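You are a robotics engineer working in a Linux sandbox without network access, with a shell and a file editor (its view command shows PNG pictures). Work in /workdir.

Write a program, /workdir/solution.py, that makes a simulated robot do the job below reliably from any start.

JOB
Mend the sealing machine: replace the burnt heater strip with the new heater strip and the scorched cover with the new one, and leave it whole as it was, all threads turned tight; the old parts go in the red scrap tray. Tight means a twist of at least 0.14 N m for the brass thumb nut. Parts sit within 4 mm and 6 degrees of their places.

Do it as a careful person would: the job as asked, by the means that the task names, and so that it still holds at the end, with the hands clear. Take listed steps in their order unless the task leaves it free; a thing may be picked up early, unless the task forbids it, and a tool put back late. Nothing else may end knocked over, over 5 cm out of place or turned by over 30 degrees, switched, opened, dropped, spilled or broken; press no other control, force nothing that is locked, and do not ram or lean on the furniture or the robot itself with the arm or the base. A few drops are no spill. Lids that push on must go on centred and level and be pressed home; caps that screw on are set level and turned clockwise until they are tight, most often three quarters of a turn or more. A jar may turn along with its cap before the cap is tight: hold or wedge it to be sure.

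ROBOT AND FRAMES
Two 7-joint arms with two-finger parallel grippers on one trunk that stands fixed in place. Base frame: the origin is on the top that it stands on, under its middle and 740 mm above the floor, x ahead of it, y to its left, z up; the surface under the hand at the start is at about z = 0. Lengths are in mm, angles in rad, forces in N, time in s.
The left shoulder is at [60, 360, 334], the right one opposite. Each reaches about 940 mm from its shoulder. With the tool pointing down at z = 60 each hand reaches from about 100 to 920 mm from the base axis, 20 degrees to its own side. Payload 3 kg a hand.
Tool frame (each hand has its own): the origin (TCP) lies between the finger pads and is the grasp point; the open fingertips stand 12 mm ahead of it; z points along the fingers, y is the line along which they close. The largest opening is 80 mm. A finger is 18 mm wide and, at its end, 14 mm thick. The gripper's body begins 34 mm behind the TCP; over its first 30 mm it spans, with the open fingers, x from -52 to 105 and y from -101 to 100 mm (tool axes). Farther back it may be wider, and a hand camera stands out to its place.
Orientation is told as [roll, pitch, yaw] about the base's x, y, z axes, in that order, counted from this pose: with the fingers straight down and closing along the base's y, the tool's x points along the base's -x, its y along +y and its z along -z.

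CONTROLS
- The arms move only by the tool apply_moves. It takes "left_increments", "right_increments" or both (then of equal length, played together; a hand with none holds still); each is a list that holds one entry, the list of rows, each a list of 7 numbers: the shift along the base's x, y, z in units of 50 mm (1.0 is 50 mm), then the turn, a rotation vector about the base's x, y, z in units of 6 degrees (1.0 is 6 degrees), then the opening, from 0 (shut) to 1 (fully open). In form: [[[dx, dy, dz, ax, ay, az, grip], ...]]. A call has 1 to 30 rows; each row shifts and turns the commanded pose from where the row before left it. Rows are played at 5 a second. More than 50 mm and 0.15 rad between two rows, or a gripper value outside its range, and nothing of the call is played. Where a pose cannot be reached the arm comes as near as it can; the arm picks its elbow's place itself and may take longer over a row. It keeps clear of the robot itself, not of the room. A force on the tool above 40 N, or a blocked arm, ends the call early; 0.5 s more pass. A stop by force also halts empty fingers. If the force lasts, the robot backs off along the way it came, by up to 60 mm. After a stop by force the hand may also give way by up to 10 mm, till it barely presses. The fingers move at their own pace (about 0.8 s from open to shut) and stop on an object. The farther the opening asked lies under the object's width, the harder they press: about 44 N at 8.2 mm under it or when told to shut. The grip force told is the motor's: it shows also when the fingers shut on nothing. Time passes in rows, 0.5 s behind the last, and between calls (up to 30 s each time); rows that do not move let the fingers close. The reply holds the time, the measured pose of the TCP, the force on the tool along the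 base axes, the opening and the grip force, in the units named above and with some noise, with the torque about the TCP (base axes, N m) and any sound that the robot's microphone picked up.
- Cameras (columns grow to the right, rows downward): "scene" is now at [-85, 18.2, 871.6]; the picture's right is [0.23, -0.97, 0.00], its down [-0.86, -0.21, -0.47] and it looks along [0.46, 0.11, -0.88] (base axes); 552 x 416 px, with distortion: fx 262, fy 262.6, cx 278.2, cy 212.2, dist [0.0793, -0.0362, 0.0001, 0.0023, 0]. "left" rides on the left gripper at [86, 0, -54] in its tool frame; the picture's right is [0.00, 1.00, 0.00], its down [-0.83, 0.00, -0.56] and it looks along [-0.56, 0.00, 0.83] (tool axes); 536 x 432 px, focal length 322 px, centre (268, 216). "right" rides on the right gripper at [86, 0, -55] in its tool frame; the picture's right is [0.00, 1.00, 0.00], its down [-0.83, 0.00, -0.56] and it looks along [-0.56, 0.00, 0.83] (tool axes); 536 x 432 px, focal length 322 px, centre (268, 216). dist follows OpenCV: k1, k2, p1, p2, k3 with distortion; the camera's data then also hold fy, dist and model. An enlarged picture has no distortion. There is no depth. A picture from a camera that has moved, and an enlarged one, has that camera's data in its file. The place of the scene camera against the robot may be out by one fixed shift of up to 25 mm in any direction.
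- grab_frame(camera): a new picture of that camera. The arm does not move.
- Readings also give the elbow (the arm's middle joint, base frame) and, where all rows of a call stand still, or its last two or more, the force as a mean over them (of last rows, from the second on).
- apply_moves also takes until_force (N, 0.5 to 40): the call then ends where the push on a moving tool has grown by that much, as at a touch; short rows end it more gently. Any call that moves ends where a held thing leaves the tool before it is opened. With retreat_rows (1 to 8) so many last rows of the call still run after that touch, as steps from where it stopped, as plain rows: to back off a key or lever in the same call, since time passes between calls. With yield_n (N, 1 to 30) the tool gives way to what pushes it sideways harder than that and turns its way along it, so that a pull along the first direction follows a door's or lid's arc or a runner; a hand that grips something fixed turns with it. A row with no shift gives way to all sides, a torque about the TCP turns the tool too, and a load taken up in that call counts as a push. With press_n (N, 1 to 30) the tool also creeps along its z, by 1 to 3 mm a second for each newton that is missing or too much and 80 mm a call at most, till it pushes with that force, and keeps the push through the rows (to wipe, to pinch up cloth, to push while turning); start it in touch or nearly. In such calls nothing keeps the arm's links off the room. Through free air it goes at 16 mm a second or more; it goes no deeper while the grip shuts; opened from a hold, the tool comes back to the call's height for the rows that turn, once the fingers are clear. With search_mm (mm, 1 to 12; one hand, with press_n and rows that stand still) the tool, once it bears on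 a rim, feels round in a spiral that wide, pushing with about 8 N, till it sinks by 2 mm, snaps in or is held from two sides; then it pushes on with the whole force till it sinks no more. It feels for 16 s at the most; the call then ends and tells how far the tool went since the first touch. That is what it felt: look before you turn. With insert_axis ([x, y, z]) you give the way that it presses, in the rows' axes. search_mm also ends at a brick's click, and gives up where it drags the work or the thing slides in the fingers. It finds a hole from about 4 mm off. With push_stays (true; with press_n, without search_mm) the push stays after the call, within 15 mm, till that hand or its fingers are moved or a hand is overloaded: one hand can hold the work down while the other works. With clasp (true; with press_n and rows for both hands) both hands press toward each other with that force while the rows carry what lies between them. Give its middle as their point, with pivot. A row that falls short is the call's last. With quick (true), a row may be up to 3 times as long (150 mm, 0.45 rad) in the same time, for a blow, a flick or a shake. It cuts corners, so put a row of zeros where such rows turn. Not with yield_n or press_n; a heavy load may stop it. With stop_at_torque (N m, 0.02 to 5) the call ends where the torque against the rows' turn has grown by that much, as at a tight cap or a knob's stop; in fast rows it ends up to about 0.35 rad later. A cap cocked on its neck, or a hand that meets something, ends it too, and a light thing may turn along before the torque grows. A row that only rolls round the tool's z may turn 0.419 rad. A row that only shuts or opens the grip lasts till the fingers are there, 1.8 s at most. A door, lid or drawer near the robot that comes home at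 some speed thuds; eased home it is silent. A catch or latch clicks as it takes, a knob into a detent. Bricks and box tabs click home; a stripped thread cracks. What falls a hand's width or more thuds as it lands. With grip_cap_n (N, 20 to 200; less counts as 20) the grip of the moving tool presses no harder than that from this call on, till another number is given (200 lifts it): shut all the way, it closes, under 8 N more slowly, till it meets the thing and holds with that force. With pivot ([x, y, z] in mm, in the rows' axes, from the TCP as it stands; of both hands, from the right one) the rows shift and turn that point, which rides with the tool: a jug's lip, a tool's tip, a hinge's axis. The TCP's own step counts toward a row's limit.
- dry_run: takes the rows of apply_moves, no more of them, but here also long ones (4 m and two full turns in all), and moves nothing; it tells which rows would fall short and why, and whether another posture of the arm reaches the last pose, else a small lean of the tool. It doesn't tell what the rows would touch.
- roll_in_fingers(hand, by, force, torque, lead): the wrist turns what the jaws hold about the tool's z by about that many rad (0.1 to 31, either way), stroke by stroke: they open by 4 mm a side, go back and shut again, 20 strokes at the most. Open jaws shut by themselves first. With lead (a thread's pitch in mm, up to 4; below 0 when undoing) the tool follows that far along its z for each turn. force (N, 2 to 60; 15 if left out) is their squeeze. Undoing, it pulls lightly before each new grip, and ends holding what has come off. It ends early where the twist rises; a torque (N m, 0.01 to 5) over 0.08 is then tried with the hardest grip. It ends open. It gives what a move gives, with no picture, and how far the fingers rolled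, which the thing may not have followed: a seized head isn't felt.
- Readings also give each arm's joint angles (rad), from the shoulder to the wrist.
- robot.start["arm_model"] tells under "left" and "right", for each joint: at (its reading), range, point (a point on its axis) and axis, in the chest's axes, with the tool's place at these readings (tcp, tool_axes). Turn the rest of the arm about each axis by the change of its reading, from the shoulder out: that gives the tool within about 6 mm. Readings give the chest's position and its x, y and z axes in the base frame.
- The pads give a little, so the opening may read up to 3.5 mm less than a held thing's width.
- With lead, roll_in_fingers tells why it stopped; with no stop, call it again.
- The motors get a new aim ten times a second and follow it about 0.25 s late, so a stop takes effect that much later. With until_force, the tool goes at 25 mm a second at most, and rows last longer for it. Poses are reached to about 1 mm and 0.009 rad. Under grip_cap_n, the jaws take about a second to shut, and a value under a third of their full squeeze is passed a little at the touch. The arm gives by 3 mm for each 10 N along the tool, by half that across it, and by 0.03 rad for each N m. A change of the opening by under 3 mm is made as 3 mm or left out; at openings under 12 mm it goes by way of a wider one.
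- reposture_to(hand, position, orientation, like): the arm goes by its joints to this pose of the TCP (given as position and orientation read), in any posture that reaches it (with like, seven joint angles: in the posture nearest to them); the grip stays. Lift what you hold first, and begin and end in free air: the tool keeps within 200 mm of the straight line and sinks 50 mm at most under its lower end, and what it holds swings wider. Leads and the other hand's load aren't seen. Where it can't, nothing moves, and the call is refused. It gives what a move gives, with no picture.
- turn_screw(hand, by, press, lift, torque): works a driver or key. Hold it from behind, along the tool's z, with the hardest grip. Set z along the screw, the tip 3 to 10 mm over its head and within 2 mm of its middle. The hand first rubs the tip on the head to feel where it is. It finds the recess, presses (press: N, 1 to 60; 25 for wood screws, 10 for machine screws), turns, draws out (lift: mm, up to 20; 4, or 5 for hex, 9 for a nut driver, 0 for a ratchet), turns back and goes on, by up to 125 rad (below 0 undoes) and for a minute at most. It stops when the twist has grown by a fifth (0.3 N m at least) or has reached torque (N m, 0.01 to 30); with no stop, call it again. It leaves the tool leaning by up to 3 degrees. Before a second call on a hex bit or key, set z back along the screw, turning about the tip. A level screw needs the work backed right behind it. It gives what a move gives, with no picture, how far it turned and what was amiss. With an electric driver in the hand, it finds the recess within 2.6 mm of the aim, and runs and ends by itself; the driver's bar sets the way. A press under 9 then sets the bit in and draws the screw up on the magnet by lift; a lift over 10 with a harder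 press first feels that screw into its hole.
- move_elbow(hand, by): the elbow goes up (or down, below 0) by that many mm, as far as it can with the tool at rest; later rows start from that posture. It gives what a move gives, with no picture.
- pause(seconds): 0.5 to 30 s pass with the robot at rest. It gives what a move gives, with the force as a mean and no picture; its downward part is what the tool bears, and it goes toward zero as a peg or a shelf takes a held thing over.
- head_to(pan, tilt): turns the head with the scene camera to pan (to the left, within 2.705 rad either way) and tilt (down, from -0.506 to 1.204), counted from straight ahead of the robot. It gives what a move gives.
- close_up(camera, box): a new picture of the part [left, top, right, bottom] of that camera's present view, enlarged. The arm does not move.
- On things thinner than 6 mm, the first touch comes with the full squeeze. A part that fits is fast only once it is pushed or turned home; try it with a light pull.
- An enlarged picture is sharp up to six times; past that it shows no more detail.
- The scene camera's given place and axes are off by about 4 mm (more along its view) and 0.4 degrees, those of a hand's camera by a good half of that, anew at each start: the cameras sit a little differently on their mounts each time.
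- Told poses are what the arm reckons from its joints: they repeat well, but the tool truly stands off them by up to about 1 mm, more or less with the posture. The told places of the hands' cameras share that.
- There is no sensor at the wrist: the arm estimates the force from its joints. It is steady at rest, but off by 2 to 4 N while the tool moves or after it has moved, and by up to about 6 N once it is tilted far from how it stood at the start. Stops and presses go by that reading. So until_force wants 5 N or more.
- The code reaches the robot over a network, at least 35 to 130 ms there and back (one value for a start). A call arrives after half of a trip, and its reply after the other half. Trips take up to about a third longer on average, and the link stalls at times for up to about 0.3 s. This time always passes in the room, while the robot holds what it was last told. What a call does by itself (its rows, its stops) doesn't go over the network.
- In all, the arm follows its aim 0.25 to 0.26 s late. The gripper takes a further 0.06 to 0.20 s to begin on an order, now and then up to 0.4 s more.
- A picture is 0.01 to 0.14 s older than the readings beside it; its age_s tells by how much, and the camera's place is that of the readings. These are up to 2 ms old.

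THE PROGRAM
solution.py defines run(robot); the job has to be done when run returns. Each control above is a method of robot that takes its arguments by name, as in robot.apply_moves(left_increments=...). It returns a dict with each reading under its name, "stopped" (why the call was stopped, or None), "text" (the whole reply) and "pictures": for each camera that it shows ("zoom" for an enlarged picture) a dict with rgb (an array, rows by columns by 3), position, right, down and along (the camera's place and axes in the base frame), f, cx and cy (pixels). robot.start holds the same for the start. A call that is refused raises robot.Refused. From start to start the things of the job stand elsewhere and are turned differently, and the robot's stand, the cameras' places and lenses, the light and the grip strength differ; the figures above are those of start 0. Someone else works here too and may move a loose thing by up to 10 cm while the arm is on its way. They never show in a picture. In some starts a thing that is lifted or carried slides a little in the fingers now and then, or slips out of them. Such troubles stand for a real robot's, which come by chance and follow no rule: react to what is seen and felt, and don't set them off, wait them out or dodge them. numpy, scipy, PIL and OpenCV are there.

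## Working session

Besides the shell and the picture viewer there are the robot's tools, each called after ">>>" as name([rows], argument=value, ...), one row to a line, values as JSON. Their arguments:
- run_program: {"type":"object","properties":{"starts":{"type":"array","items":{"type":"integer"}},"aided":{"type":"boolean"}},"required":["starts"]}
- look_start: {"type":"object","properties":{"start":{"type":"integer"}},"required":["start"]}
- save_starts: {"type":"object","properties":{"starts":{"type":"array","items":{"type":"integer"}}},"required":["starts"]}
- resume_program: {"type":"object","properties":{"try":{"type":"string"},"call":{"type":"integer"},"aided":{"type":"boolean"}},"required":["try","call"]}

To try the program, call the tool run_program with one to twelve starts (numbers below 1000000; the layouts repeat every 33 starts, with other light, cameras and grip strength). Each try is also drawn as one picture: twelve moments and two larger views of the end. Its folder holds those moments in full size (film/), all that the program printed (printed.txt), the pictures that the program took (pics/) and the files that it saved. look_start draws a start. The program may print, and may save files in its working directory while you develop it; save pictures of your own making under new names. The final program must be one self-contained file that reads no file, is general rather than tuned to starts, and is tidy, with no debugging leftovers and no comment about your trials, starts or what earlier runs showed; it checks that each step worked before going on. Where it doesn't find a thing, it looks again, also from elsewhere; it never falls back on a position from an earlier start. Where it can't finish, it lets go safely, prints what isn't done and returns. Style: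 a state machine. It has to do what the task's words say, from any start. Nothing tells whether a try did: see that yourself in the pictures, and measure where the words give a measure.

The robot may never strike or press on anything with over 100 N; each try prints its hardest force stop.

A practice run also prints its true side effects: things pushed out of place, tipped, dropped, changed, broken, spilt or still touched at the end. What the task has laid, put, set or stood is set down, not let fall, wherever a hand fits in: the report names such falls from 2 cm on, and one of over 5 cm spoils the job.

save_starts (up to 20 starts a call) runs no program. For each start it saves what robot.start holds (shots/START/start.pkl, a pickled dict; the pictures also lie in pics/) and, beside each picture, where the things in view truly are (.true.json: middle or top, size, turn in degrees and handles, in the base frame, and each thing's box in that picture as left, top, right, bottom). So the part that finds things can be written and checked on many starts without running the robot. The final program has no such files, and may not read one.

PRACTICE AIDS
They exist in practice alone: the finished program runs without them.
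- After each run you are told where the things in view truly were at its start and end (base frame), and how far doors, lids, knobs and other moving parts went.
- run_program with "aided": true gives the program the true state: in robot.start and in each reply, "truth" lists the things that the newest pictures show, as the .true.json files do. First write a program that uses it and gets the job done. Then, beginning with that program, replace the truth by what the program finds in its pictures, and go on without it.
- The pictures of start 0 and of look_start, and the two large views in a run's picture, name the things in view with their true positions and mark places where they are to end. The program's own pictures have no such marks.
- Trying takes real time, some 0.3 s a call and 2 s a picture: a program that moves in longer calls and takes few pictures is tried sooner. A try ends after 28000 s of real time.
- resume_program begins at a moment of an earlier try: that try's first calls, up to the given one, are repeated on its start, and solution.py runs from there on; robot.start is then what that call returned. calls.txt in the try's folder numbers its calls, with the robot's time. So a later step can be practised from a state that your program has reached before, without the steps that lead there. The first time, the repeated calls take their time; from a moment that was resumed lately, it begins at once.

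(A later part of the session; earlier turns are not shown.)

```bash
cd /workdir; wc src/*; cat src/a_geometry.py src/b_things.py src/c_vision.py
```

```text
  159   645  5352 src/a_geometry.py
  162  1448  9778 src/b_things.py
  248  1868 14217 src/c_vision.py
  198  1144 10057 src/d_hand.py
  188  1443 10668 src/e_room.py
  203  1457 11217 src/f_looking.py
  279  1845 15294 src/g_handling.py
  431  1938 18640 src/h_job.py
 1868 11788 95223 total
"""Mend the bar sealer: exchange its heater strip and its cover, and put the old ones in the scrap tray.

Lengths are in mm. A pose is a 4 x 4 matrix. Every part has its origin in the middle of its underside and its x along
its length. The sealer's origin is on the table under the middle of the jaw, and its hinge lies toward its -y.
"""
import itertools
import re
from collections import Counter, namedtuple
from contextlib import suppress

import cv2
import numpy as np
from scipy.fft import fft2, ifft2, next_fast_len
from scipy.ndimage import gaussian_filter1d, maximum_filter, maximum_filter1d
from scipy.spatial import ConvexHull
from scipy.spatial.transform import Rotation

# ------------------------------------------------------------------------------------------------------------ poses

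FINGERS_DOWN = np.diag([-1.0, 1.0, -1.0])
inv = np.linalg.inv


def rigid(turn=np.eye(3), place=(0, 0, 0)):
    pose = np.eye(4)
    pose[:3, :3], pose[:3, 3] = turn, place
    return pose


def flat(x=0.0, y=0.0, z=0.0, yaw=0.0):
    """A level pose, turned by yaw degrees."""
    return rigid(Rotation.from_euler("z", yaw, degrees=True).as_matrix(), (x, y, z))


def nudge(step):
    """The pose for a shift (three lengths) and a turn (a rotation vector in degrees)."""
    return rigid(Rotation.from_rotvec(step[3:], degrees=True).as_matrix(), step[:3])


def tool_at(x=0.0, y=0.0, z=0.0, yaw=0.0, lean=0.0):
    """A tool pose with the fingers down; a lean tips them toward the camera's side, so it looks more steeply down."""
    return rigid(Rotation.from_euler("ZY", [yaw, lean], degrees=True).as_matrix() @ FINGERS_DOWN, (x, y, z))


def moved(pose, points):
    return np.asarray(points, float) @ pose[:3, :3].T + pose[:3, 3]


def raised(pose, by):
    return flat(z=by) @ pose


def backed(pose, by):
    """A tool pose drawn back along its own axis."""
    return pose @ flat(z=-by)


def pitched(degrees):
    return nudge([0, 0, 0, 0, degrees, 0])


def rolled(degrees):
    return nudge([0, 0, 0, degrees, 0, 0])


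def level(pose, height):
    return flat(*pose[:2, 3], height, heading(pose))


def heading(pose):
    return np.degrees(np.arctan2(pose[1, 0], pose[0, 0]))


def tilt(pose):
    return np.degrees(np.arccos(min(pose[2, 2], 1)))


def roll_of(pose):
    return np.degrees(np.arctan2(pose[2, 1], pose[2, 2]))


def wrap(angle, period=360):
    return (angle + period / 2) % period - period / 2


def turn_between(start, end):
    return Rotation.from_matrix(end[:3, :3] @ start[:3, :3].T).as_rotvec()


def distance(one, other):
    """How far apart two poses are, seen from above."""
    return np.linalg.norm(one[:2, 3] - other[:2, 3])


def unit(vectors):
    return vectors / np.maximum(np.linalg.norm(vectors, axis=-1, keepdims=True), 1e-9)


# ----------------------------------------------------------------------------------------------------------- shapes

Edge = namedtuple("Edge", "start end face other_face radius")


class Solid:
    """A convex piece of a thing. It hides what lies behind it, and its edges are looked for in the pictures."""

    def __init__(self, corners, edges=(), opaque=True):
        self.corners, self.edges = np.array(corners, float), list(edges)
        self.planes = np.unique(ConvexHull(self.corners).equations.round(6), axis=0) if opaque else None

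    def placed(self, pose):
        edges = [Edge(*moved(pose, edge[:2]), *moved(rigid(pose[:3, :3]), edge[2:4]), edge.radius)
                 for edge in self.edges]
        return Solid(moved(pose, self.corners), edges, self.planes is not None)


def prism(outline, low, high, radius=0.0, edges="all"):
    """An upright prism on an anticlockwise outline. With no height it is a mark on a surface."""
    outline, up = np.array(outline, float), np.array([0.0, 0.0, 1.0])
    foot, top = (np.c_[outline, np.full(len(outline), z)] for z in (low, high))
    sides = unit(np.cross(np.roll(top, -1, 0) - top, up))
    found = []
    for i in range(len(outline) if edges else 0):
        j = (i + 1) % len(outline)
        found.append(Edge(top[i], top[j], up, sides[i], radius))
        if edges == "all" and high > low:
            found += [Edge(foot[i], foot[j], -up, sides[i], radius), Edge(foot[j], top[j], sides[i], sides[j], radius)]
    return Solid(np.r_[foot, top], found, high > low)


def box(x, y, z, **style):
    (x0, x1), (y0, y1) = sorted(x), sorted(y)
    return prism([(x0, y0), (x1, y0), (x1, y1), (x0, y1)], *z, **style)


def drum(x, y, across, z, **style):
    angles = np.linspace(0, 2 * np.pi, 16, endpoint=False)
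    return prism(np.c_[np.cos(angles), np.sin(angles)] * across / 1.987 + (x, y), *z, **style)


def block(x, y, z):
    return Solid(list(itertools.product(x, y, z)))


def both(half):
    return -half, half


def corners_of(solids):
    return np.concatenate([solid.corners for solid in solids])


def skin(solids, spacing=9.0):
    """Points spread over the edges and faces of the solids."""
    lines = [np.linspace(a, b, int(np.linalg.norm(b - a) / spacing) + 2)
             for solid in solids if solid.planes is not None for face in ConvexHull(solid.corners).simplices
             for a, b in itertools.combinations(solid.corners[face], 2)]
    points = np.concatenate([corners_of(solids), *lines])
    return points[np.unique(np.rint(points / spacing), axis=0, return_index=True)[1]]
# ----------------------------------------------------------------------------------------------------------- things

SIDES = (-1, 1)
STUD_AT, DECK, TRAY_FLOOR, RESTS = 128.0, 52.0, 6.0, 18.0
SURFACES = (0.0, TRAY_FLOOR, RESTS, 22.0, DECK, 62.0, 67.0)
THREAD_PITCH, THREAD_LENGTH = 0.8, 5.0
# The degrees by which a nut leans when it lies on the edges of its neck and its head.
NUT_SLANT = 48.0

# Where the fingers take a part: along it toward the camera, above its underside, the tool's lean, the opening
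# before, the opening that is read once they hold it, and how high the sides are that they hold.
Hold = namedtuple("Hold", "along height lean opening width side")
# solids give the edges; face is the half length, half width and height of a patch with the thing's own colour, and
# tint is that colour against the table's, as log(red / green) and log(blue / green); grain is the step of a search;
# frame is the pose in which the shape has the upright thing.
Shape = namedtuple("Shape", "solids face tint grain hold frame", defaults=(None, np.eye(4)))
UPSIDE_DOWN = 2


class Part:
    """A thing, with a shape for each way that it may lie. lie is the number of the present one; 0 is upright."""

    def __init__(self, name, shapes, seat=None):
        self.name, self.kind, self.shapes, self.seat = name, name.split()[-1], shapes, seat
        self.assume(0)

    def assume(self, lie):
        self.lie = lie % len(self.shapes)
        self.solids, self.face, self.tint, self.grain, self.hold, self.frame = self.shapes[self.lie]
        corners = corners_of(self.solids)
        self.bulk, self.length = block(*zip(corners.min(0), corners.max(0))), np.ptp(corners[:, 0])
        self.round = self.kind == "nut" and self.lie % 2 == 0


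def all_lies(solids, face, tint, grain, turn, holds):
    """A part's shapes: upright, and then turned on by a quarter each time."""
    shapes = [Shape(solids, face, tint, grain, holds[0])]
    for quarters, hold in enumerate(holds[1:], 1):
        corners = moved(turn(90 * quarters), corners_of(solids))
        middle, bottom = (corners.min(0) + corners.max(0)) / 2, corners[:, 2].min()
        frame = flat(*-middle[:2], -bottom) @ turn(90 * quarters)
        core = face and (face[0], max(np.ptp(corners[:, 1]) / 2 - 5, 4), middle[2] - bottom)
        shapes.append(Shape([solid.placed(frame) for solid in solids], core, tint, grain, hold, frame))
    return shapes


def strip_shapes(lean, lean_on_edge):
    holes = [drum(s * STUD_AT, 0, 6.6, (0, 0)) for s in SIDES]
    solids = [box(both(136), both(7), (0, 5)), box(both(123), both(2.5), (5, 5))]
    solids += [hole.placed(side) for hole in holes for side in (flat(z=5), rolled(180))]
    upright, on_edge = Hold(lean + 5, 7.5, lean, 26, 13.0, 5), Hold(12, 14, lean_on_edge, 26, 4.5, 14)
    return all_lies(solids, None, None, 1.4, rolled, (upright, on_edge, upright._replace(along=-30), on_edge))


def cover_shapes(tint, lean, lean_on_edge):
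    solids = [box(both(86), both(10.5), (2, 18)), box(both(86), both(21), (0, 2)),
              box(both(86), both(8.5), (0, 0)).placed(rolled(180))]
    upright, on_edge = Hold(12, 18.5, lean, 38, 20.3, 18), Hold(12, 22, lean_on_edge, 54, 17.5, 31)
    holds = (upright, on_edge, Hold(-30, 20, lean, 54, 41.2, 18), on_edge)
    return all_lies(solids, (86, 10.5, 18), tint, 1.8, rolled, holds)


def frame_shapes():
    solids = [box(both(102), (s * 12.4, s * 23), (0, 8), radius=0.6) for s in SIDES]
    solids += [box((s * 90, s * 102), both(23), (18, 24), radius=0.6, edges="top") for s in SIDES]
    solids += [box((s * 90, s * 102), (t * 12.4, t * 23), (8, 18), edges=None) for s in SIDES for t in SIDES]
    upright, on_edge = Hold(15, 13.5, 0, 64, 45.4, 8), Hold(12, 44, 0, 46, 7.5, 46)
    return all_lies(solids, None, None, 1.5, rolled, (upright, on_edge, Hold(-30, 24, 0, 64, 45.4, 24), on_edge))


def nut_shapes():
    """The thumb nut has a head on a narrower neck, and takes the thread only neck down."""
    bore = drum(0, 0, 5.2, (0, 0))
    solids = [drum(0, 0, 21.7, (4, 14)), drum(0, 0, 13.6, (0, 4)), bore.placed(flat(z=14)), bore.placed(rolled(180))]
    holds = (Hold(0, 14, 0, 31, 20.2, 14), Hold(0, 14, 46, 34, 20.2, 15), Hold(0, 16, 46, 31, 20.2, 10),
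             Hold(0, 14, -20, 34, 20.2, 15))
    return all_lies(solids, (8, 8, 14), (0.25, -0.84), 1.2, pitched, holds)


def sealer_shapes(parts=()):
    solids = [box(both(150), (-85, 35), (1.8, DECK), radius=4.1), box(both(88), both(6.1), (DECK, 62))]
    for s in SIDES:
        solids += [box((s * 88, s * 141), both(10.5), (DECK, 62), radius=1), drum(s * STUD_AT, 0, 5, (62, 80)),
                   box((s * 56.3, s * 64), (-63.4, -82.5), (DECK, 88), radius=2)]
        solids += [box((s * 103.5, s * 108), (t * 13.6, t * 23), (DECK, 62), radius=1.3) for t in SIDES]
    solids += [solid.placed(part.seat) for part in parts for solid in part.solids]
    return [Shape(solids, None, (-0.22, 0.25), 2.6)]


def tray_shapes(length, width, height, tint=None, rests=()):
    x, y = length / 2, width / 2
    rim = [(sx * (x - 16) + 16 * np.cos(a), sy * (y - 16) + 16 * np.sin(a))
           for k, (sx, sy) in enumerate([(1, 1), (-1, 1), (-1, -1), (1, -1)])
           for a in np.linspace(k, k + 1, 4) * np.pi / 2]
    solids = [prism(rim, height, height), block(both(x), both(y), (0, TRAY_FLOOR)), *rests]
    for s in SIDES:
        solids += [block(both(x), (s * (y - 4.5), s * y), (0, height)),
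                   block((s * (x - 4.5), s * x), both(y), (0, height))]
    return [Shape(solids, (x - 4.5, y - 4.5, height), tint, 2.6)]


SEALER = Part("sealer", sealer_shapes())
TRAY = Part("scrap tray", tray_shapes(309, 149, 22, (0.94, -0.12)))
SPARES_TRAY = Part("spares tray", tray_shapes(299, 139, 16, rests=[block((s * 96, s * 104), (-50, -22), (0, RESTS))
                                                                   for s in SIDES]))
FRAME = Part("clip frame", frame_shapes(), flat(z=54))
OLD_COVER = Part("scorched cover", cover_shapes((0.24, -0.19), 22, 22), flat(z=DECK))
NEW_COVER = Part("new cover", cover_shapes((0.24, -0.37), 30, 0), flat(z=DECK))
OLD_STRIP = Part("burnt strip", strip_shapes(22, 22), flat(z=62))
NEW_STRIP = Part("new strip", strip_shapes(30, 0), flat(z=62))
RIGHT_NUT = Part("right nut", nut_shapes(), flat(-STUD_AT, 0, 67))
LEFT_NUT = Part("left nut", nut_shapes(), flat(STUD_AT, 0, 67))
NUTS, STRIPS = (RIGHT_NUT, LEFT_NUT), (OLD_STRIP, NEW_STRIP)
SCRAP, SPARES = (OLD_COVER, OLD_STRIP), (NEW_STRIP, NEW_COVER)
AS_FOUND = (FRAME, OLD_COVER, OLD_STRIP, *NUTS)
WHOLE_SEALER = Part("whole sealer", sealer_shapes(AS_FOUND))
NUT_RESTS = (flat(-130, -56, DECK, -90), flat(-84, -40, DECK, -90))
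SPARE_RESTS = {NEW_STRIP: flat(0, -36, RESTS), NEW_COVER: flat(0, 5, TRAY_FLOOR)}

# The sealer's raised arm, with the room under its side bars.
SEALER_ARM = [Solid([(s * x, -73 - run + side, z) for x in (43.5, 55) for run in (0, 62) for side in both(5.5)
                     for z in (DECK, 82 + run + side)]) for s in SIDES]
SEALER_ARM += [block(both(56), (-77, -69), (78, 86)), block(both(82), (-152, -111), (124, 162))]
# The face of the leaflet, the room that it is given, and all the room behind the sealer that it may stand in.
LEAFLET = [box(both(210), (-303, 0), (-1, 0), edges="top").placed(nudge([0, 95, 0, -63.5, 0, 0]))]
LEAFLET_ROOM = Solid([(x, y, z) for x in both(222) for y, z in ((108, 0), (-32, 280), (-55, 280), (-108, 0))])
BEHIND_SEALER = Solid([(x, y, z) for x in (-255, 285) for y, z in ((-150, 0), (-235, 280), (-450, 280), (-450, 0))])
# The middles of the arms' feet, and how far from them a part can be lifted.
FEET, FOOT_ROOM = np.array([(60.0, -360.0), (60.0, 360.0)]), 104.0
# The wall behind the table, its shelves, the head's pole and the arms' feet, in the base frame; and the left wall.
FIXTURES = [block((640, 900), both(900), (0, 1200)), block((400, 900), (-900, -520), (100, 700))]
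FIXTURES += [drum(0, 0, 100, (0, 900), edges=None), *(drum(*foot, 170, (0, 440), edges=None) for foot in FEET)]
SIDE_WALL = block(both(900), (0, 300), (0, 1200))
# The room in which the shoulders turn. The arms keep clear of it by themselves, but their loads do not.
SHOULDERS = [Solid(corners_of([drum(*foot, 170, (130, 440)), drum(*foot, 290, (250, 440))])) for foot in FEET]

# How far the table reaches at the least from the robot and from the sealer; its top, the height of what lies on it,
# and that of all that may stand on it.
TABLE_RIGHT, TABLE_LEFT = (420.0, 530.0), (690.0, 575.0)
TABLE, LOW_THINGS, ALL_THINGS = (block(both(1500), both(1500), (-100, top)) for top in (0, 24, 280))

# The hand, in the tool's frame.
FINGERTIP = 12.0
PAD_LINES = [((8.69, 9.48, 9.48), (9.09, 9.40, -4.93)), ((7.98, 8.06, -6.09), (-5.95, 8.05, -6.07)),
             ((-7.43, 0.99, -6.27), (-7.36, 7.28, -6.47)), ((8.00, 2.48, 9.98), (8.25, 12.92, 10.15)),
             ((9.02, 14.26, 8.38), (9.00, 14.33, -4.57)), ((9.39, 1.00, -6.00), (9.72, 7.99, -6.24))]
HAND_BODY = [block(both(21), both(101), (-100, -36)), block((-52, -21), both(18), (-84, -47)),
             block((21, 111), both(20), (-90, -52)), drum(0, 0, 120, (-270, -100), edges=None)]


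def pad_lines(opening):
    """The lines on the finger pads by which a hand's camera finds its own place."""
    ends = [(np.array(line) + (0, opening / 2, 0)) * (1, s, 1) for line in PAD_LINES for s in SIDES]
    return [Solid([], [Edge(a, b, np.array([1.0, 0, 0]), np.zeros(3), 0.0) for a, b in ends], opaque=False)]


def fingers(opening):
    half = opening / 2
    tips = [block(both(9), (s * half, s * (half + 14.3)), (-6.3, FINGERTIP)) for s in SIDES]
    links = [Solid([(x, s * (half + y), z) for x in both(9.5)
                    for y, z in ((8, -6), (16, -5), (32, -22), (32, -36), (14, -36))]) for s in SIDES]
    return tips + links
# ----------------------------------------------------------------------------------------------------------- vision

Fit = namedtuple("Fit", "pose support merit spread")
Marks = namedtuple("Marks", "points tangents")
LYING = (2.0, 2.0, 0, 0, 0, 1.5)


class View:
    """A picture with the pose of its camera, the solids that stand in its way, and the table's colour in it."""

    def __init__(self, picture, camera, screens=(), white=None):
        self.rgb = np.asarray(picture["rgb"], np.float32)
        self.f, self.middle = float(picture["f"]), np.array([picture["cx"], picture["cy"]], float) - 0.5
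        self.camera, self.screens = camera, list(screens)
        self.size = np.array(self.rgb.shape[1::-1])
        self.tone = cv2.GaussianBlur(np.sqrt(self.rgb / np.percentile(self.rgb, 90) + 0.02), (0, 0), 0.6)
        logs = np.log(cv2.GaussianBlur(self.rgb, (0, 0), 1.0) + 4)
        hues = logs[..., ::2] - logs[..., 1:2]
        self.white = np.median(hues[:300], axis=(0, 1)) if white is None else white
        self.hues = (hues - self.white).astype(np.float32)

    def pixels(self, points):
        local = moved(inv(self.camera), points)
        return self.middle + self.f * local[..., :2] / np.maximum(local[..., 2:], 1e-3)

    def inside(self, pixels, margin):
        return ((pixels > margin) & (pixels < self.size - 1 - margin)).all(-1)

    def open_to(self, points, things, margin):
        """Which points are hidden by none of the things, each a pair of solids and a pose, grown by the margin."""
        free = np.ones(len(points), bool)
        for solids, pose in things:
            eye, local = moved(inv(pose), self.camera[:3, 3]), moved(inv(pose), points)
            for planes in (solid.planes for solid in solids if solid.planes is not None):
                gap = planes[:, :3] @ eye + planes[:, 3] - margin
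                rate = (eye - local) @ planes[:, :3].T
                reach = gap / np.where(np.abs(rate) < 1e-9, 1e-9, rate)
                enter, leave = np.where(rate > 0, reach, 0).max(1), np.where(rate > 0, 1, np.minimum(reach, 1)).min(1)
                free &= enter >= leave
        return free


def sample(image, pixels):
    pixels = np.asarray(pixels, np.float32)
    return cv2.remap(image, pixels[..., 0], pixels[..., 1], cv2.INTER_LINEAR, borderMode=cv2.BORDER_REPLICATE)


def likeness(hues, tint):
    """From 0 to 1, how near each of the hues is to the tint."""
    return np.exp(-((hues - tint) ** 2).sum(-1) / (2 * (0.05 + 0.15 * np.linalg.norm(tint)) ** 2), dtype="f")


def visible_marks(view, solids, pose, others=(), spacing=7.0):
    """Points on the edges that the view should show, in the thing's own frame; spacing is in pixels."""
    eye = moved(inv(pose), view.camera[:3, 3])
    rows = [np.zeros((0, 9))]
    for start, end, face, other_face, radius in (edge for solid in solids for edge in solid.edges):
        facing = int(face @ (eye - start) > 0) + int(other_face @ (eye - start) > 0)
        if facing == 0 or (facing == 2 and (radius > 0.9 or face @ other_face > 0.7)):
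            continue
        middle, length, tangent = (start + end) / 2, np.linalg.norm(end - start), unit(end - start)
        extent = length * view.f / np.linalg.norm(eye - middle)
        count = int(np.clip(round(extent / spacing), extent > 1.2, 80))
        sharp = middle + np.outer((np.arange(count) + 0.5) / max(count, 1) - 0.5, tangent) * max(length - 2 * radius, 0)
        outward = face + other_face
        grazing = unit(np.cross(middle - eye, tangent) if facing == 1 else outward)
        rounded = sharp + radius * (grazing * np.sign(grazing @ outward) - outward)
        rows.append(np.c_[sharp, rounded, np.tile(tangent, (count, 1))])
    sharp, points, tangents = np.split(np.concatenate(rows), 3, 1)
    world = moved(pose, sharp + 0.8 * unit(eye - sharp))
    keep = view.inside(view.pixels(world), 3) & (np.abs((unit(points - eye) * tangents).sum(1)) < 0.95)
    keep &= view.open_to(world, [(solids, pose), *others], -0.15) & view.open_to(world, view.screens, 1.2)
    return Marks(points[keep], tangents[keep])


def edge_profiles(view, pose, marks, reach):
    """For each mark: the edge strength across it, pixel by pixel, and how far each of six motions shifts it."""
    here = view.pixels(moved(pose, marks.points))
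    along = unit(view.pixels(moved(pose, marks.points + 0.1 * marks.tangents)) - here)
    across = along[:, ::-1] * (1, -1)
    shifts = np.stack([((view.pixels(moved(pose @ nudge(0.01 * step), marks.points)) - here) * across).sum(1) / 0.01
                       for step in np.eye(6)], 1)
    line = here[:, None] + np.arange(-reach - 1, reach + 2)[:, None] * across[:, None]
    tone = sum(sample(view.tone, line + side * along[:, None]) for side in (-2, -1, 0, 1, 2)) / 5
    return np.linalg.norm(tone[:, 2:] - tone[:, :-2], axis=2), shifts


def nearest_edges(strength, reach):
    """The offset and the strength of the best edge near the middle of each profile."""
    before, at, after = strength[:, :-2], strength[:, 1:-1], strength[:, 2:]
    offsets = np.arange(1 - reach, reach) + 0.5 * (after - before) / np.maximum(2 * at - before - after, 1e-6)
    peak = np.where((at >= before) & (at > after), at, 0)
    best = np.argmax(np.sqrt(peak) * np.exp(-0.5 * (np.clip(offsets, -9, 9) / 1.6) ** 2), 1)[:, None]
    return np.take_along_axis(offsets, best, 1)[:, 0], np.take_along_axis(peak, best, 1)[:, 0]


def sweep(views, marks, pose, spans):
    """The motion, within the spans, that lays the marks on the most edge."""
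    reach = 45
    strength, shifts = map(np.concatenate, zip(*(edge_profiles(v, pose, m, reach) for v, m in zip(views, marks))))
    steps = np.ceil(spans * np.abs(shifts).max(0) / 1.8)
    while np.prod(2 * steps + 1) * len(shifts) > 6e6:
        steps[np.argmax(steps)] -= 1
    grid = np.array(list(itertools.product(*(np.linspace(-s, s, 2 * int(n) + 1) * (n > 0)
                                             for s, n in zip(spans, steps)))))
    blur = np.median(np.linalg.norm(shifts * spans / np.maximum(steps, 1), axis=1)) / 3
    edge = strength / (strength + 0.06)
    edge = gaussian_filter1d(edge - gaussian_filter1d(edge, 4, axis=1), max(blur, 0.3), axis=1)
    columns = np.clip(np.rint(grid @ shifts.T).astype(int) + reach, 0, 2 * reach)
    weight = 1 / np.sqrt(((np.abs(unit(shifts[:, :3]) @ unit(shifts[:, :3]).T)) > 0.9).sum(1).clip(8))
    score = edge[np.arange(len(shifts)), columns] @ weight / weight.sum()
    return grid[np.argmax(score - 0.002 * ((grid / np.maximum(spans, 1e-9)) ** 2).sum(1))]


def fit(views, solids, pose, spans=LYING, others=(), loose=None):
    """Lay a thing's edges on those in the views.

    spans tells how far it may be off in each of the six motions of its own frame; loose may free further motions for
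    the last, fine steps. The result holds the share of the marks that found an edge (support), the same with weak
    edges counting less (merit), and how well each motion is known.
    """
    spans = np.array(spans, float)
    doubt = np.maximum(spans, 1e-4) if loose is None else np.maximum(spans, loose).clip(1e-4)
    total, first = np.zeros(6), pose
    for round_ in range(5):
        if round_ < 2:
            marks = [visible_marks(view, solids, pose, others) for view in views]
            views, marks = [v for v, m in zip(views, marks) if len(m.points)], [m for m in marks if len(m.points)]
            if sum(len(m.points) for m in marks) < 6:
                return Fit(first, 0.0, 0.0, np.full(6, np.inf))
        if round_ == 0:
            step = sweep(views, marks, pose, spans)
        else:
            strength, shifts = map(np.concatenate, zip(*(edge_profiles(v, pose, m, 4) for v, m in zip(views, marks))))
            offset, peak = nearest_edges(strength, 4)
            step, leeway = np.zeros(6), np.maximum(1.2, 0.35 * np.linalg.norm(shifts[:, :3], axis=1))
            for scale in np.outer((1.0, 0.7, 0.5), leeway):
                weight = peak ** 2 / (peak ** 2 + 0.04 ** 2) / (1 + ((offset - shifts @ step) / scale) ** 2) ** 2
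                normal = shifts.T @ (shifts * weight[:, None]) + np.diag(1 / doubt ** 2)
                step = np.linalg.solve(normal, shifts.T @ (weight * offset) - total / doubt ** 2)
        pose, total = pose @ nudge(step), total + step
    peak *= np.abs(offset - shifts @ step) < np.maximum(leeway, np.minimum(2.2 * leeway - 1.2, 3))
    crosswise = np.abs(np.concatenate([m.tangents for m in marks])[:, 1]) > 0.7

    def share(found, prior, count):
        """The few crosswise marks alone tell the place along a long thing, so they count for a third."""
        return sum(part * (found[group].sum() + prior * count) / (group.sum() + count)
                   for part, group in ((1 / 3, crosswise), (2 / 3, ~crosswise)))

    return Fit(pose, share(peak > 0.02, 0.6, 2), share(peak ** 2 / (peak ** 2 + 0.06 ** 2), 0.3, 8),
               np.sqrt(np.diag(inv(normal))))


def face_of(part):
    """Corners of the patch that has the part's colour."""
    if part.face is None:
        return part.solids[0].corners[4:]
    x, y, z = part.face
    return np.array([(-x, -y, z), (x, -y, z), (x, y, z), (-x, y, z)], float)


def colour_share(views, part, pose, others=()):
    """The share of the part's visible face that has its colour."""
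    if part.tint is None:
        return 1.0
    a, b, _, d = face_of(part)
    steps = np.linspace(0.1, 0.9, 9)
    points = moved(pose, [a + i * (b - a) + j * (d - a) + (0, 0, 0.5) for i in steps for j in steps])
    alike, own = [], [] if part.lie else [(part.solids, pose)]
    for view in views:
        pixels = view.pixels(points)
        shown = view.inside(pixels, 1) & view.open_to(points, [*view.screens, *others, *own], 0)
        alike.extend(likeness(sample(view.hues, pixels[None])[0, shown], part.tint) > 0.2)
    return np.mean(alike) if len(alike) > 3 else 1.0


def stencil(count, grain, outlines):
    """Lines (pairs of ends) and filled polygons drawn on a square that wraps round its corner."""
    canvas = np.zeros((count, count), np.uint8)
    for outline in outlines:
        points = np.rint((outline / grain + count // 2) * 16).astype(np.int32)
        if len(points) == 2:
            cv2.line(canvas, *map(tuple, points.tolist()), 255, 1, cv2.LINE_AA, 4)
        else:
            cv2.fillConvexPoly(canvas, points, 255, cv2.LINE_AA, 4)
    return np.fft.ifftshift(canvas).astype(np.float32) / 255


def edge_mask(view, things):
    """An image that is 1 along the edges of the things, and 0 elsewhere."""
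    mask = np.zeros(view.rgb.shape[:2], np.float32)
    for solids, pose in things:
        for u, v in view.pixels(moved(pose, visible_marks(view, solids, pose, spacing=3).points)):
            cv2.circle(mask, (round(u), round(v)), 8, 1, -1)
    return mask


def candidates(view, part, guess, reach, swing, most=6, apart=2, known=()):
    """The likeliest level poses of a part within reach (mm) and swing (degrees) of the guess, and at its height.

    They lie more than apart steps of the search from one another. The edges of the known things do not count.
    """
    grain, mask = part.grain, edge_mask(view, known)
    count = next_fast_len(int((2 * reach + 1.15 * part.length + 30) / grain))
    axis = (np.arange(count) - count // 2) * grain
    plan = np.stack(np.meshgrid(axis, axis), -1)
    blur = max(0.4 * grain * view.f / np.linalg.norm(view.camera[:3, 3] - guess[:3, 3]), 0.3)

    def from_above(image, height):
        points = np.dstack([plan + guess[:2, 3], np.full((count, count), guess[2, 3] + height)])
        pixels = view.pixels(points)
        free = view.open_to(points[::4, ::4].reshape(-1, 3), view.screens, 2).reshape(points[::4, ::4].shape[:2])
        shown = view.inside(pixels, 2) & free.repeat(4, 0).repeat(4, 1)[:count, :count] & (sample(mask, pixels) < 0.5)
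        return sample(cv2.GaussianBlur(image, (0, 0), blur), pixels), shown

    layers = {}
    for start, end, face, other_face, _ in (edge for solid in part.solids for edge in solid.edges):
        run = complex(*(end - start)[:2])
        if max(face[2], other_face[2]) > 0.8 and abs(start[2] - end[2]) < 1 and (part in NUTS or abs(run) > 15):
            layers.setdefault(round(start[2]), {}).setdefault(round(np.angle(run) % np.pi, 2), []).append([start, end])
    fields = {}
    for height in layers:
        tone, shown = from_above(view.tone, height)
        slope = cv2.Sobel(tone, -1, 1, 0) / 8 + 1j * cv2.Sobel(tone, -1, 0, 1) / 8
        fields[height] = fft2(-(slope ** 2).sum(2) / ((np.abs(slope) ** 2).sum(2) + 0.025 ** 2) * shown)
    if part.tint is not None:
        like, shown = from_above(likeness(view.hues, part.tint), face_of(part)[0, 2])
        colour = fft2(np.where(shown, like, 0.2))

    turns = 0 if part in NUTS else int(swing * np.radians(part.length) / grain / 3)
    best, best_yaw = np.full((2, count, count), -np.inf)
    for yaw in heading(guess) + swing * np.arange(-turns, turns + 1) / max(turns, 1):
        def drawn(outlines):
            return stencil(count, grain, [moved(flat(yaw=yaw), outline)[:, :2] for outline in outlines])
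        patterns = {height: sum(drawn(lines) * np.exp(2j * (direction + np.radians(yaw)), dtype=np.complex64)
                                for direction, lines in groups.items()) for height, groups in layers.items()}
        spectrum = sum(fields[height] * fft2(pattern).conj() for height, pattern in patterns.items())
        spectrum /= sum(np.abs(pattern).sum() for pattern in patterns.values())
        if part.tint is not None:
            face = face_of(part)
            inner = drawn([face])
            ring = drawn([face + 26 * np.sign(face)]) - drawn([face + 14 * np.sign(face)])
            spectrum += colour * fft2(inner / inner.sum() - 0.6 * ring / ring.sum()).conj()
        score = ifft2(spectrum).real
        best, best_yaw = np.maximum(score, best), np.where(score > best, yaw, best_yaw)
    peaks = np.argwhere((best == maximum_filter(best, 2 * apart + 1)) & (np.linalg.norm(plan, axis=2) < reach))
    peaks = sorted(map(tuple, peaks), key=lambda peak: -best[peak])[:most]
    return [flat(*(plan[peak] + guess[:2, 3]), guess[2, 3], best_yaw[peak]) for peak in peaks]
```

```bash
cd /workdir; cat src/d_hand.py src/e_room.py
```

```text
# ------------------------------------------------------------------------------------------------------------ a hand

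FULL_OPENING, EMPTY = 80.0, 2.0
ROWS_A_CALL = 30


class Setback(Exception):
    """Something went otherwise than planned; the step may be tried again."""


class Lost(Setback):
    """A thing is not where it should be, and has to be looked for near that pose."""

    def __init__(self, part, near, how):
        super().__init__(f"the {part.name} {how}")
        self.part, self.near = part, near


class Hand:
    """An arm with its gripper and its camera.

    aim and opening are what it was last told. load is the part that it holds, and held is that part's pose in the
    tool's frame. dropped is the last part that fell from it.
    """

    def __init__(self, robot, side, readings):
        self.robot, self.side, self.readings = robot, side, readings
        self.sign = 1 if side == "left" else -1
        self.shoulder = np.array([60.0, 360.0 * self.sign, 334.0])
        self.aim, self.opening = self.pose, min(self.read("width"), FULL_OPENING)
        self.mount = self.white = self.load = self.held = self.dropped = None
        self.heard = ""

    def read(self, name):
        return self.readings[f"{self.side}_{name}"]

    @property
    def pose(self):
        turn = Rotation.from_euler("xyz", self.read("orientation")).as_matrix()
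        return rigid(turn @ FINGERS_DOWN, self.read("position"))

    def call(self, control, **arguments):
        reply = getattr(self.robot, control)(**arguments)
        self.readings.update(reply)
        self.heard += str(reply.get("heard", ""))
        return reply

    def bearing(self, pose):
        """The direction from the shoulder to a pose, in degrees."""
        return np.degrees(np.arctan2(*(pose[:3, 3] - self.shoulder)[1::-1]))

    def wrist_yaw(self, pose):
        """The tool's yaw, counted the way round that the wrist can turn."""
        middle = self.bearing(pose) - 45 * self.sign
        return middle + wrap(np.degrees(np.arctan2(-pose[1, 0] - pose[0, 1], pose[1, 1] - pose[0, 0])) - middle)

    def wrist_turn(self, start, end):
        """The change of yaw from start to end. A slight one goes the short way even at the end of the wrist's range."""
        turn = self.wrist_yaw(end) - self.wrist_yaw(start)
        return wrap(turn) if abs(wrap(turn)) < 30 else turn

    def between(self, start, end, shares):
        """Poses at these shares of the straight way from start to end."""
        yaw, turn = self.wrist_yaw(start), self.wrist_turn(start, end)
        first, last = flat(yaw=-yaw) @ rigid(start[:3, :3]), flat(yaw=-yaw - turn) @ rigid(end[:3, :3])
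        tip, shift = np.degrees(turn_between(first, last)), end[:3, 3] - start[:3, 3]
        return [flat(*(start[:3, 3] + s * shift), yaw + s * turn) @ nudge([0, 0, 0, *(s * tip)]) @ first
                for s in shares]

    def swing(self, start, end):
        """The degrees that the tool turns from start to end."""
        return max(abs(self.wrist_turn(start, end)), np.degrees(np.linalg.norm(turn_between(start, end))))

    def trace(self, corners, pace, turn=7.0):
        """Poses along a way through the corners, at most pace (mm) and turn (degrees) apart."""
        poses = []
        for start, end in zip(corners, corners[1:]):
            count = int(max(np.linalg.norm((end - start)[:3, 3]) / pace, self.swing(start, end) / turn) - 1e-6) + 1
            poses += self.between(start, end, np.arange(1, count + 1) / count)
        return poses

    def increments(self, steps):
        before = [self.aim] + [pose for pose, _ in steps]
        rows = [[*(pose - last)[:3, 3] / 50, *np.degrees(turn_between(last, pose)) / 6, opening / FULL_OPENING]
                for last, (pose, opening) in zip(before, steps)]
        return {f"{self.side}_increments": [np.array(rows).tolist()]}

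    def reaches(self, poses):
        """How many of the poses the arm would reach, one after the other."""
        report = self.robot.dry_run(**self.increments([(pose, self.opening) for pose in poses]))["text"]
        short = re.search(r"row (\d+)", report)
        return int(short.group(1)) - 1 if short else len(poses)

    def play(self, steps, **options):
        """Go through the steps, each a pose and an opening. Tells whether it was stopped on the way."""
        for first in range(0, len(steps), ROWS_A_CALL):
            batch = steps[first:first + ROWS_A_CALL]
            reply = self.call("apply_moves", **self.increments(batch), **options)
            halted = bool(reply["stopped"]) or any("out of reach" in key for key in reply)
            self.aim, self.opening = batch[-1]
            if halted or np.linalg.norm((self.pose - self.aim)[:3, 3]) > 5:
                self.aim = self.pose
            if self.load and (self.read("width") < EMPTY or "left the tool" in str(reply["stopped"])):
                self.dropped, self.load = self.load, None
                raise Lost(self.dropped, self.pose @ self.held, "has left the fingers")
            if halted:
                return True
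        return False

    def follow(self, poses, opening=None, **options):
        return self.play([(pose, self.opening if opening is None else opening) for pose in poses], **options)

    def move(self, *corners, pace=40.0, **options):
        """Go straight from corner to corner, and wait a row at each so that it is not cut."""
        return self.follow(self.trace([self.aim, *(pose for pose in corners for _ in range(2))], pace), **options)

    def feel(self, rise, pace=0.7, force=6.0):
        """Go slowly up or down. Tells whether that much force came up before the end."""
        return self.move(raised(self.aim, rise), pace=pace, until_force=force)

    def creep(self, goal, slow=4.0, force=8.0):
        """Go toward a goal till that much force comes up, over the last stretch at a slow pace."""
        way = (goal - self.aim)[:3, 3]
        near = flat(*-unit(way) * min(slow, np.linalg.norm(way))) @ goal
        self.follow(self.trace([self.aim, near], 2.5) + self.trace([near, goal, goal], 0.7), until_force=force)

    def release(self, rise):
        """Ease off after a press, and lift the hand away."""
        self.follow([self.aim] * 6, press_n=2)
        self.move(raised(self.aim, rise), pace=10)
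        self.aim = self.pose

    def grip(self, opening):
        self.follow([self.aim] * 2, opening)

    def take_up(self, part, pose):
        """Note that the fingers have shut on a part at that pose, which centres and squares it between them."""
        middle = flat(*part.bulk.corners.mean(0))
        lying = inv(self.pose) @ pose @ middle
        pitch = np.degrees(np.arctan2(lying[0, 2], lying[2, 2]))
        self.load, self.held = part, flat(lying[0, 3], 0, lying[2, 3]) @ pitched(pitch) @ inv(middle)

    def grip_nothing(self, opening):
        self.load = None
        self.grip(opening)

    def rolled(self, degrees, opening):
        """Steps that roll the tool about its own axis, clockwise as seen from behind it."""
        count = int(abs(degrees) / 23) + 1
        return [(self.aim @ flat(yaw=degrees * (i + 1) / count), opening) for i in range(count)]

    def twist(self):
        """The torque about the upright, as the mean of a few readings."""
        return np.mean([self.call("pause", seconds=0.5)[f"{self.side}_torque"][2] for _ in range(3)])

    def settle(self, goal, points, tolerance=0.35, tries=6):
        """Come down onto the goal, aiming off against the joints' play till the points (tool frame) are there."""
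        aim = goal
        for _ in range(tries):
            if self.move(raised(aim, 3), aim):
                raise Setback(f"the {self.side} hand was stopped on its way")
            if np.linalg.norm((moved(goal, points) - moved(self.pose, points))[:, :2], axis=1).max() < tolerance:
                return
            turn = Rotation.from_rotvec(0.75 * turn_between(self.pose, goal)).as_matrix()
            aim = rigid(turn @ aim[:3, :3], aim[:3, 3] + 0.75 * (goal - self.pose)[:3, 3])

    def take_posture(self, pose, joints):
        """Take the tool to a pose through free air, with the arm near these joint angles, if the arm finds a way."""
        orientation = Rotation.from_matrix(pose[:3, :3] @ FINGERS_DOWN).as_euler("xyz")
        with suppress(self.robot.Refused):
            self.call("reposture_to", hand=self.side, position=pose[:3, 3].tolist(),
                      orientation=orientation.tolist(), like=list(joints))
        self.aim = self.pose

    def raise_elbow(self):
        """The elbow sinks sideways with every sweep of the arm, which costs the wrist some of its range."""
        if abs(self.read("joint angles")[2]) > 0.6:
            self.call("move_elbow", hand=self.side, by=120)
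            self.aim = self.pose

    def calibrate(self):
        """Find the camera's true place on the gripper from where it sees the open fingers. Tells whether it did."""
        picture = self.call("grab_frame", camera=self.side)["pictures"][self.side]
        axes = Rotation.from_matrix(np.array([picture["right"], picture["down"], picture["along"]]).T).as_matrix()
        view = View(picture, inv(self.pose) @ rigid(axes, picture["position"]))
        pads = max((fit([view], pad_lines(FULL_OPENING), flat(*view.camera[:3, 2] * farther), (8, 8, 8, 0, 0, 0),
                        loose=(0, 0, 0, 0.3, 0.05, 0.3)) for farther in range(-15, 16, 5)), key=lambda seen: seen.merit)
        if pads.support > 0.78:
            self.mount, self.white = inv(pads.pose) @ view.camera, view.white
        return self.mount is not None

    def view(self, box=None):
        """What the hand's camera sees, or the box of it enlarged."""
        if box is None:
            picture = self.call("grab_frame", camera=self.side)["pictures"][self.side]
        else:
            picture = self.call("close_up", camera=self.side, box=box)["pictures"]["zoom"]
        return View(picture, self.pose @ self.mount, [(fingers(self.read("width")), self.pose)], self.white)
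# -------------------------------------------------------------------------------------------- the room and its ways

CELL, MAP_CORNER, MAP_CELLS = 4.0, np.array([-100.0, -800.0]), (220, 400)
FAR = 35.0
# How far (mm) a load may slide down in the fingers on the way, and how far (degrees) it may tip.
MOST_SLIDE, MOST_TIP = 6.0, 8.0


def spread_out(points, poses):
    """The points at each of the poses, as an array of poses by four by points."""
    return np.array(poses, np.float32) @ np.c_[points, np.ones(len(points))].T.astype(np.float32)


def planes_of(things):
    """The planes of each solid of the things, in the base frame."""
    return [(solid.planes @ inv(pose)).astype(np.float32)
            for solids, pose in things for solid in solids if solid.planes is not None]


def gaps(points, poses, things):
    """For each pose of the points, how far they keep from the things; more than FAR counts as FAR."""
    cloud = spread_out(points, poses)
    extent = np.array(list(itertools.product(*zip(cloud.min((0, 2)), cloud.max((0, 2)))))).T
    near = [planes for planes in planes_of(things) if (planes @ extent).min(1).max() < FAR]
    return np.min([np.full(len(cloud), FAR), *((planes @ cloud).max(1).min(1) for planes in near)], axis=0)


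def relief(things, margin):
    """A map of how high the things stand, each grown by the margin."""
    x, y = (MAP_CORNER + CELL * np.indices(MAP_CELLS).reshape(2, -1).T).T.astype(np.float32)
    heights = np.zeros(len(x))
    for a, b, c, d in (planes.T[..., None] for planes in planes_of(things)):
        upper = c[:, 0] > -1e-4
        meets = (margin - d - a * x - b * y) / np.where(np.abs(c) < 1e-4, 1e-4, c)
        top = meets[upper].min(0)
        heights = np.maximum(heights, np.where(top > meets[~upper].max(0), top, 0))
    return heights.reshape(MAP_CELLS)


def elbow_slack(hand, pose):
    """How much nearer to the shoulder the wrist could come before the elbow is fully bent."""
    axis = pose[..., :3, 2]
    inward = hand.shoulder - (pose[..., :3, 3] - 207 * axis)
    aside = inward - axis * (inward * axis).sum(-1, keepdims=True)
    return np.linalg.norm(inward - 88 * unit(aside), axis=-1) - 212


def off_the_feet(part, pose):
    """The shift that takes a part out from beside an arm's foot, which is wider a little way up."""
    foot = min(FEET, key=lambda foot: np.linalg.norm(pose[:2, 3] - foot))
    nearest = np.linalg.norm(moved(pose, skin([part.bulk]))[:, :2] - foot, axis=1).min()
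    return flat(*unit(pose[:2, 3] - foot) * max(FOOT_ROOM - nearest, 0))


class Room:
    """Where each thing was last seen or left, and how a hand gets past them.

    snags are the goals on the way to which a hand was stopped. After two stops a goal is given up.
    """

    def __init__(self):
        self.at, self.snags = {}, []
        self.body = skin(HAND_BODY)
        self.leaflet = [ALL_THINGS], np.eye(4)

    def on_sealer(self, pose):
        x, y, z = (inv(self.at[SEALER]) @ pose)[:3, 3]
        return abs(x) < 150 and -85 < y < 35 and DECK - 5 < z < 90

    def in_tray(self, part):
        if part not in self.at:
            return False
        x, y, z = np.abs(moved(inv(self.at[TRAY]) @ self.at[part], part.bulk.corners)).max(0)
        return x < 152 and y < 72 and z < 45

    def seat(self, part):
        return self.at[SEALER] @ part.seat

    def seated(self, part):
        """Whether a part lies on its seat; a nut may still stand at the top of its thread."""
        if part not in self.at or part.lie:
            return False
        local = inv(self.seat(part)) @ self.at[part]
        if part in NUTS:
            return np.linalg.norm(local[:2, 3]) < 4 and local[2, 3] < THREAD_LENGTH + 3
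        ends = moved(local, [(s * part.length / 2, 0, 0) for s in SIDES])
        return abs(local[0, 3]) < 3.5 and np.abs(ends[:, 1:]).max() < 4 and local[2, 2] > 0.99

    def free_places(self, hand):
        """Places on the table for a hand's load, the best first: roomy, and not near the arm's foot or the wall."""
        part, edge = hand.load, min(-TABLE_RIGHT[0], self.at[SEALER][1, 3] - TABLE_RIGHT[1])
        rows = range(-480 if hand.side == "right" else -150, 600 if part in SPARES else 250, 15)
        places = [flat(x, y, 0, yaw) for x in range(70, 551, 30) for y in rows for yaw in (0, 90, -90)]
        others = [([other.bulk], pose) for other, pose in self.at.items() if other is not part]
        room = gaps(skin([block(both(part.length / 2), both(48), (0, 24))], 12), places, others + self.bounds())
        room = np.minimum(room, [moved(place, part.bulk.corners)[:, 1].min() - edge for place in places])
        awkward = [(abs(place[0, 3] - 460) + abs(heading(place) - 5) + abs(place[1, 3] + 100) / 5) / 6
                   for place in places]
        return [places[i] for i in np.argsort(awkward - room) if room[i] > 5][:200]

    def rests(self, hand):
        """Where a hand's load may wait, the best first: spares in their tray, upright nuts on the sealer."""
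        part = hand.load
        own = [self.at[SPARES_TRAY] @ SPARE_RESTS[part] @ flat(yaw=yaw) for yaw in (0, 180)] if part in SPARES else []
        own = [off_the_feet(part, rest) @ rest for rest in own]
        if part in NUTS and not part.lie:
            twins = [pose for nut, pose in self.at.items() if nut in NUTS and nut is not part]
            own = [self.at[SEALER] @ rest @ flat(yaw=yaw) for rest in NUT_RESTS for yaw in (0, 90, 180, -90)]
            own = [rest for rest in own if all(distance(rest, twin) > 42 for twin in twins)]
        return own + self.free_places(hand)

    def parked(self, part):
        """Whether a part lies out of the way: on the table or, if it is a nut, at one of the nuts' rests."""
        rests = [self.at[SEALER] @ rest for rest in NUT_RESTS if part in NUTS]
        return part in self.at and (self.at[part][2, 3] < 1 or any(distance(rest, self.at[part]) < 8 for rest in rests))

    def note(self, part, pose):
        """Keep a thing's new pose; what lies on the sealer goes along with it."""
        if part is SEALER and SEALER in self.at:
            for rider in [other for other, place in self.at.items() if self.on_sealer(place)]:
                self.at[rider] = pose @ inv(self.at[SEALER]) @ self.at[rider]
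        self.at[part] = pose

    def things(self, *without):
        """The solids of what may hide a thing or stand in the way, each with its pose."""
        known = [([TABLE], np.eye(4))] + [(part.solids, pose) for part, pose in self.at.items() if part not in without]
        return known + ([(SEALER_ARM, self.at[SEALER])] if SEALER in self.at else [])

    def bounds(self):
        """The room that a hand stays out of."""
        left = min(TABLE_LEFT[0], self.at[SEALER][1, 3] + TABLE_LEFT[1]) if SEALER in self.at else TABLE_LEFT[0]
        return [(FIXTURES, np.eye(4)), ([SIDE_WALL], flat(y=left)), self.leaflet]

    def admits(self, hand, poses):
        """Whether the hand's body is clear of everything at these poses, and within the arm's range."""
        slack = elbow_slack(hand, np.array(poses))
        return (-12 < slack.min() and slack.max() < 520
                and gaps(self.body, poses, self.bounds() + self.things()).min() > 2)

    def ways(self, hand, goal):
        """Ways over all things to the goal, from the best on: short, easy for the arm, and low if it has a load."""
        slid = [flat(z=MOST_SLIDE) @ pitched(tip) @ hand.held for tip in both(MOST_TIP)] if hand.load else []
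        load = np.concatenate([skin(fingers(hand.read("width"))), *(moved(at, skin([hand.load.bulk])) for at in slid)])
        points = np.r_[self.body, load]
        ground = np.maximum(relief(self.bounds(), -1), relief([([LOW_THINGS], np.eye(4)), *self.things()], 9))
        start, found = hand.aim, []
        shares = np.linspace(0, 1, int(max(distance(start, goal) / 24, hand.swing(start, goal) / 6.9)) + 2)
        straight = np.array(hand.between(start, goal, shares))
        sideways = unit(np.cross((0, 0, 1), (goal - start)[:3, 3]))
        for turning in ((0, 1), (0, 0.5), (0.5, 1)):
            turned = np.array(hand.between(start, goal, np.interp(shares, turning, (0, 1))))
            for aside, where in itertools.product((0, -40, 40, -90, 90, -150, 150, -220, 220), (0.5, 0.25, 0.75)):
                poses, detour = turned.copy(), np.interp(shares, (0, where, 1), (0, aside, 0))
                poses[:, :3, 3] = straight[:, :3, 3] + np.outer(detour, sideways)
                x, y, z, _ = spread_out(points, poses).swapaxes(0, 1)
                cells = tuple(np.rint((along - corner) / CELL).astype(int).clip(0, count - 1)
                              for along, corner, count in zip((x, y), MAP_CORNER, MAP_CELLS))
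                sunk = ground[cells] - z
                poses[:, 2, 3] += maximum_filter1d(sunk[:, sunk[0] < 200].max(1).clip(0), 3)
                way = [start, *poses, goal]
                length = np.linalg.norm(np.diff(np.array(way)[:, :3, 3], axis=0), axis=1).sum()
                cramped = np.maximum(10 - elbow_slack(hand, poses), 0).max() ** 2
                fall = 6 * poses[:, 2, 3].mean() if hand.load else 0
                brush = 60 * max(-gaps(load, poses, [(SHOULDERS, np.eye(4))]).min(), 0) if hand.load else 0
                if poses[:, 2, 3].max() < 460:
                    found.append((length + cramped + fall + brush + 30 * (turning != (0, 1)), way))
        return [way for _, way in sorted(found, key=lambda entry: entry[0])]

    def route(self, hand, goal, then=()):
        """A way to the goal that the arm can follow, and go on from to the poses in then; or None."""
        stops = sum(np.allclose(inv(snag) @ goal, np.eye(4), atol=(0.05, 0.05, 0.05, 5)) for snag in self.snags)
        ways = self.ways(hand, goal) if stops < 2 and self.admits(hand, [goal, *then]) else []
        for k, way in enumerate(ways[:3] + ways[3:30:4]):
            poses = [*way[1:-2:len(way) // 12 + 1], way[-2], goal, *then]
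            missed = len(poses) - hand.reaches(poses)
            if not missed:
                return way
            if k and missed <= len(then) + 2:
                break
        return None

    def travel(self, hand, goal, then=(), opening=None):
        """Take the hand to the goal if there is a way, and tell whether there was. An empty hand takes the opening."""
        way, opening = self.route(hand, goal, then), None if hand.load else opening
        if way and hand.follow(hand.trace([*way[:2], *way[1:-1], *way[-2:], goal], 40), opening):
            self.snags.append(goal)
            raise Setback(f"the {hand.side} hand was stopped on its way")
        return way is not None
```

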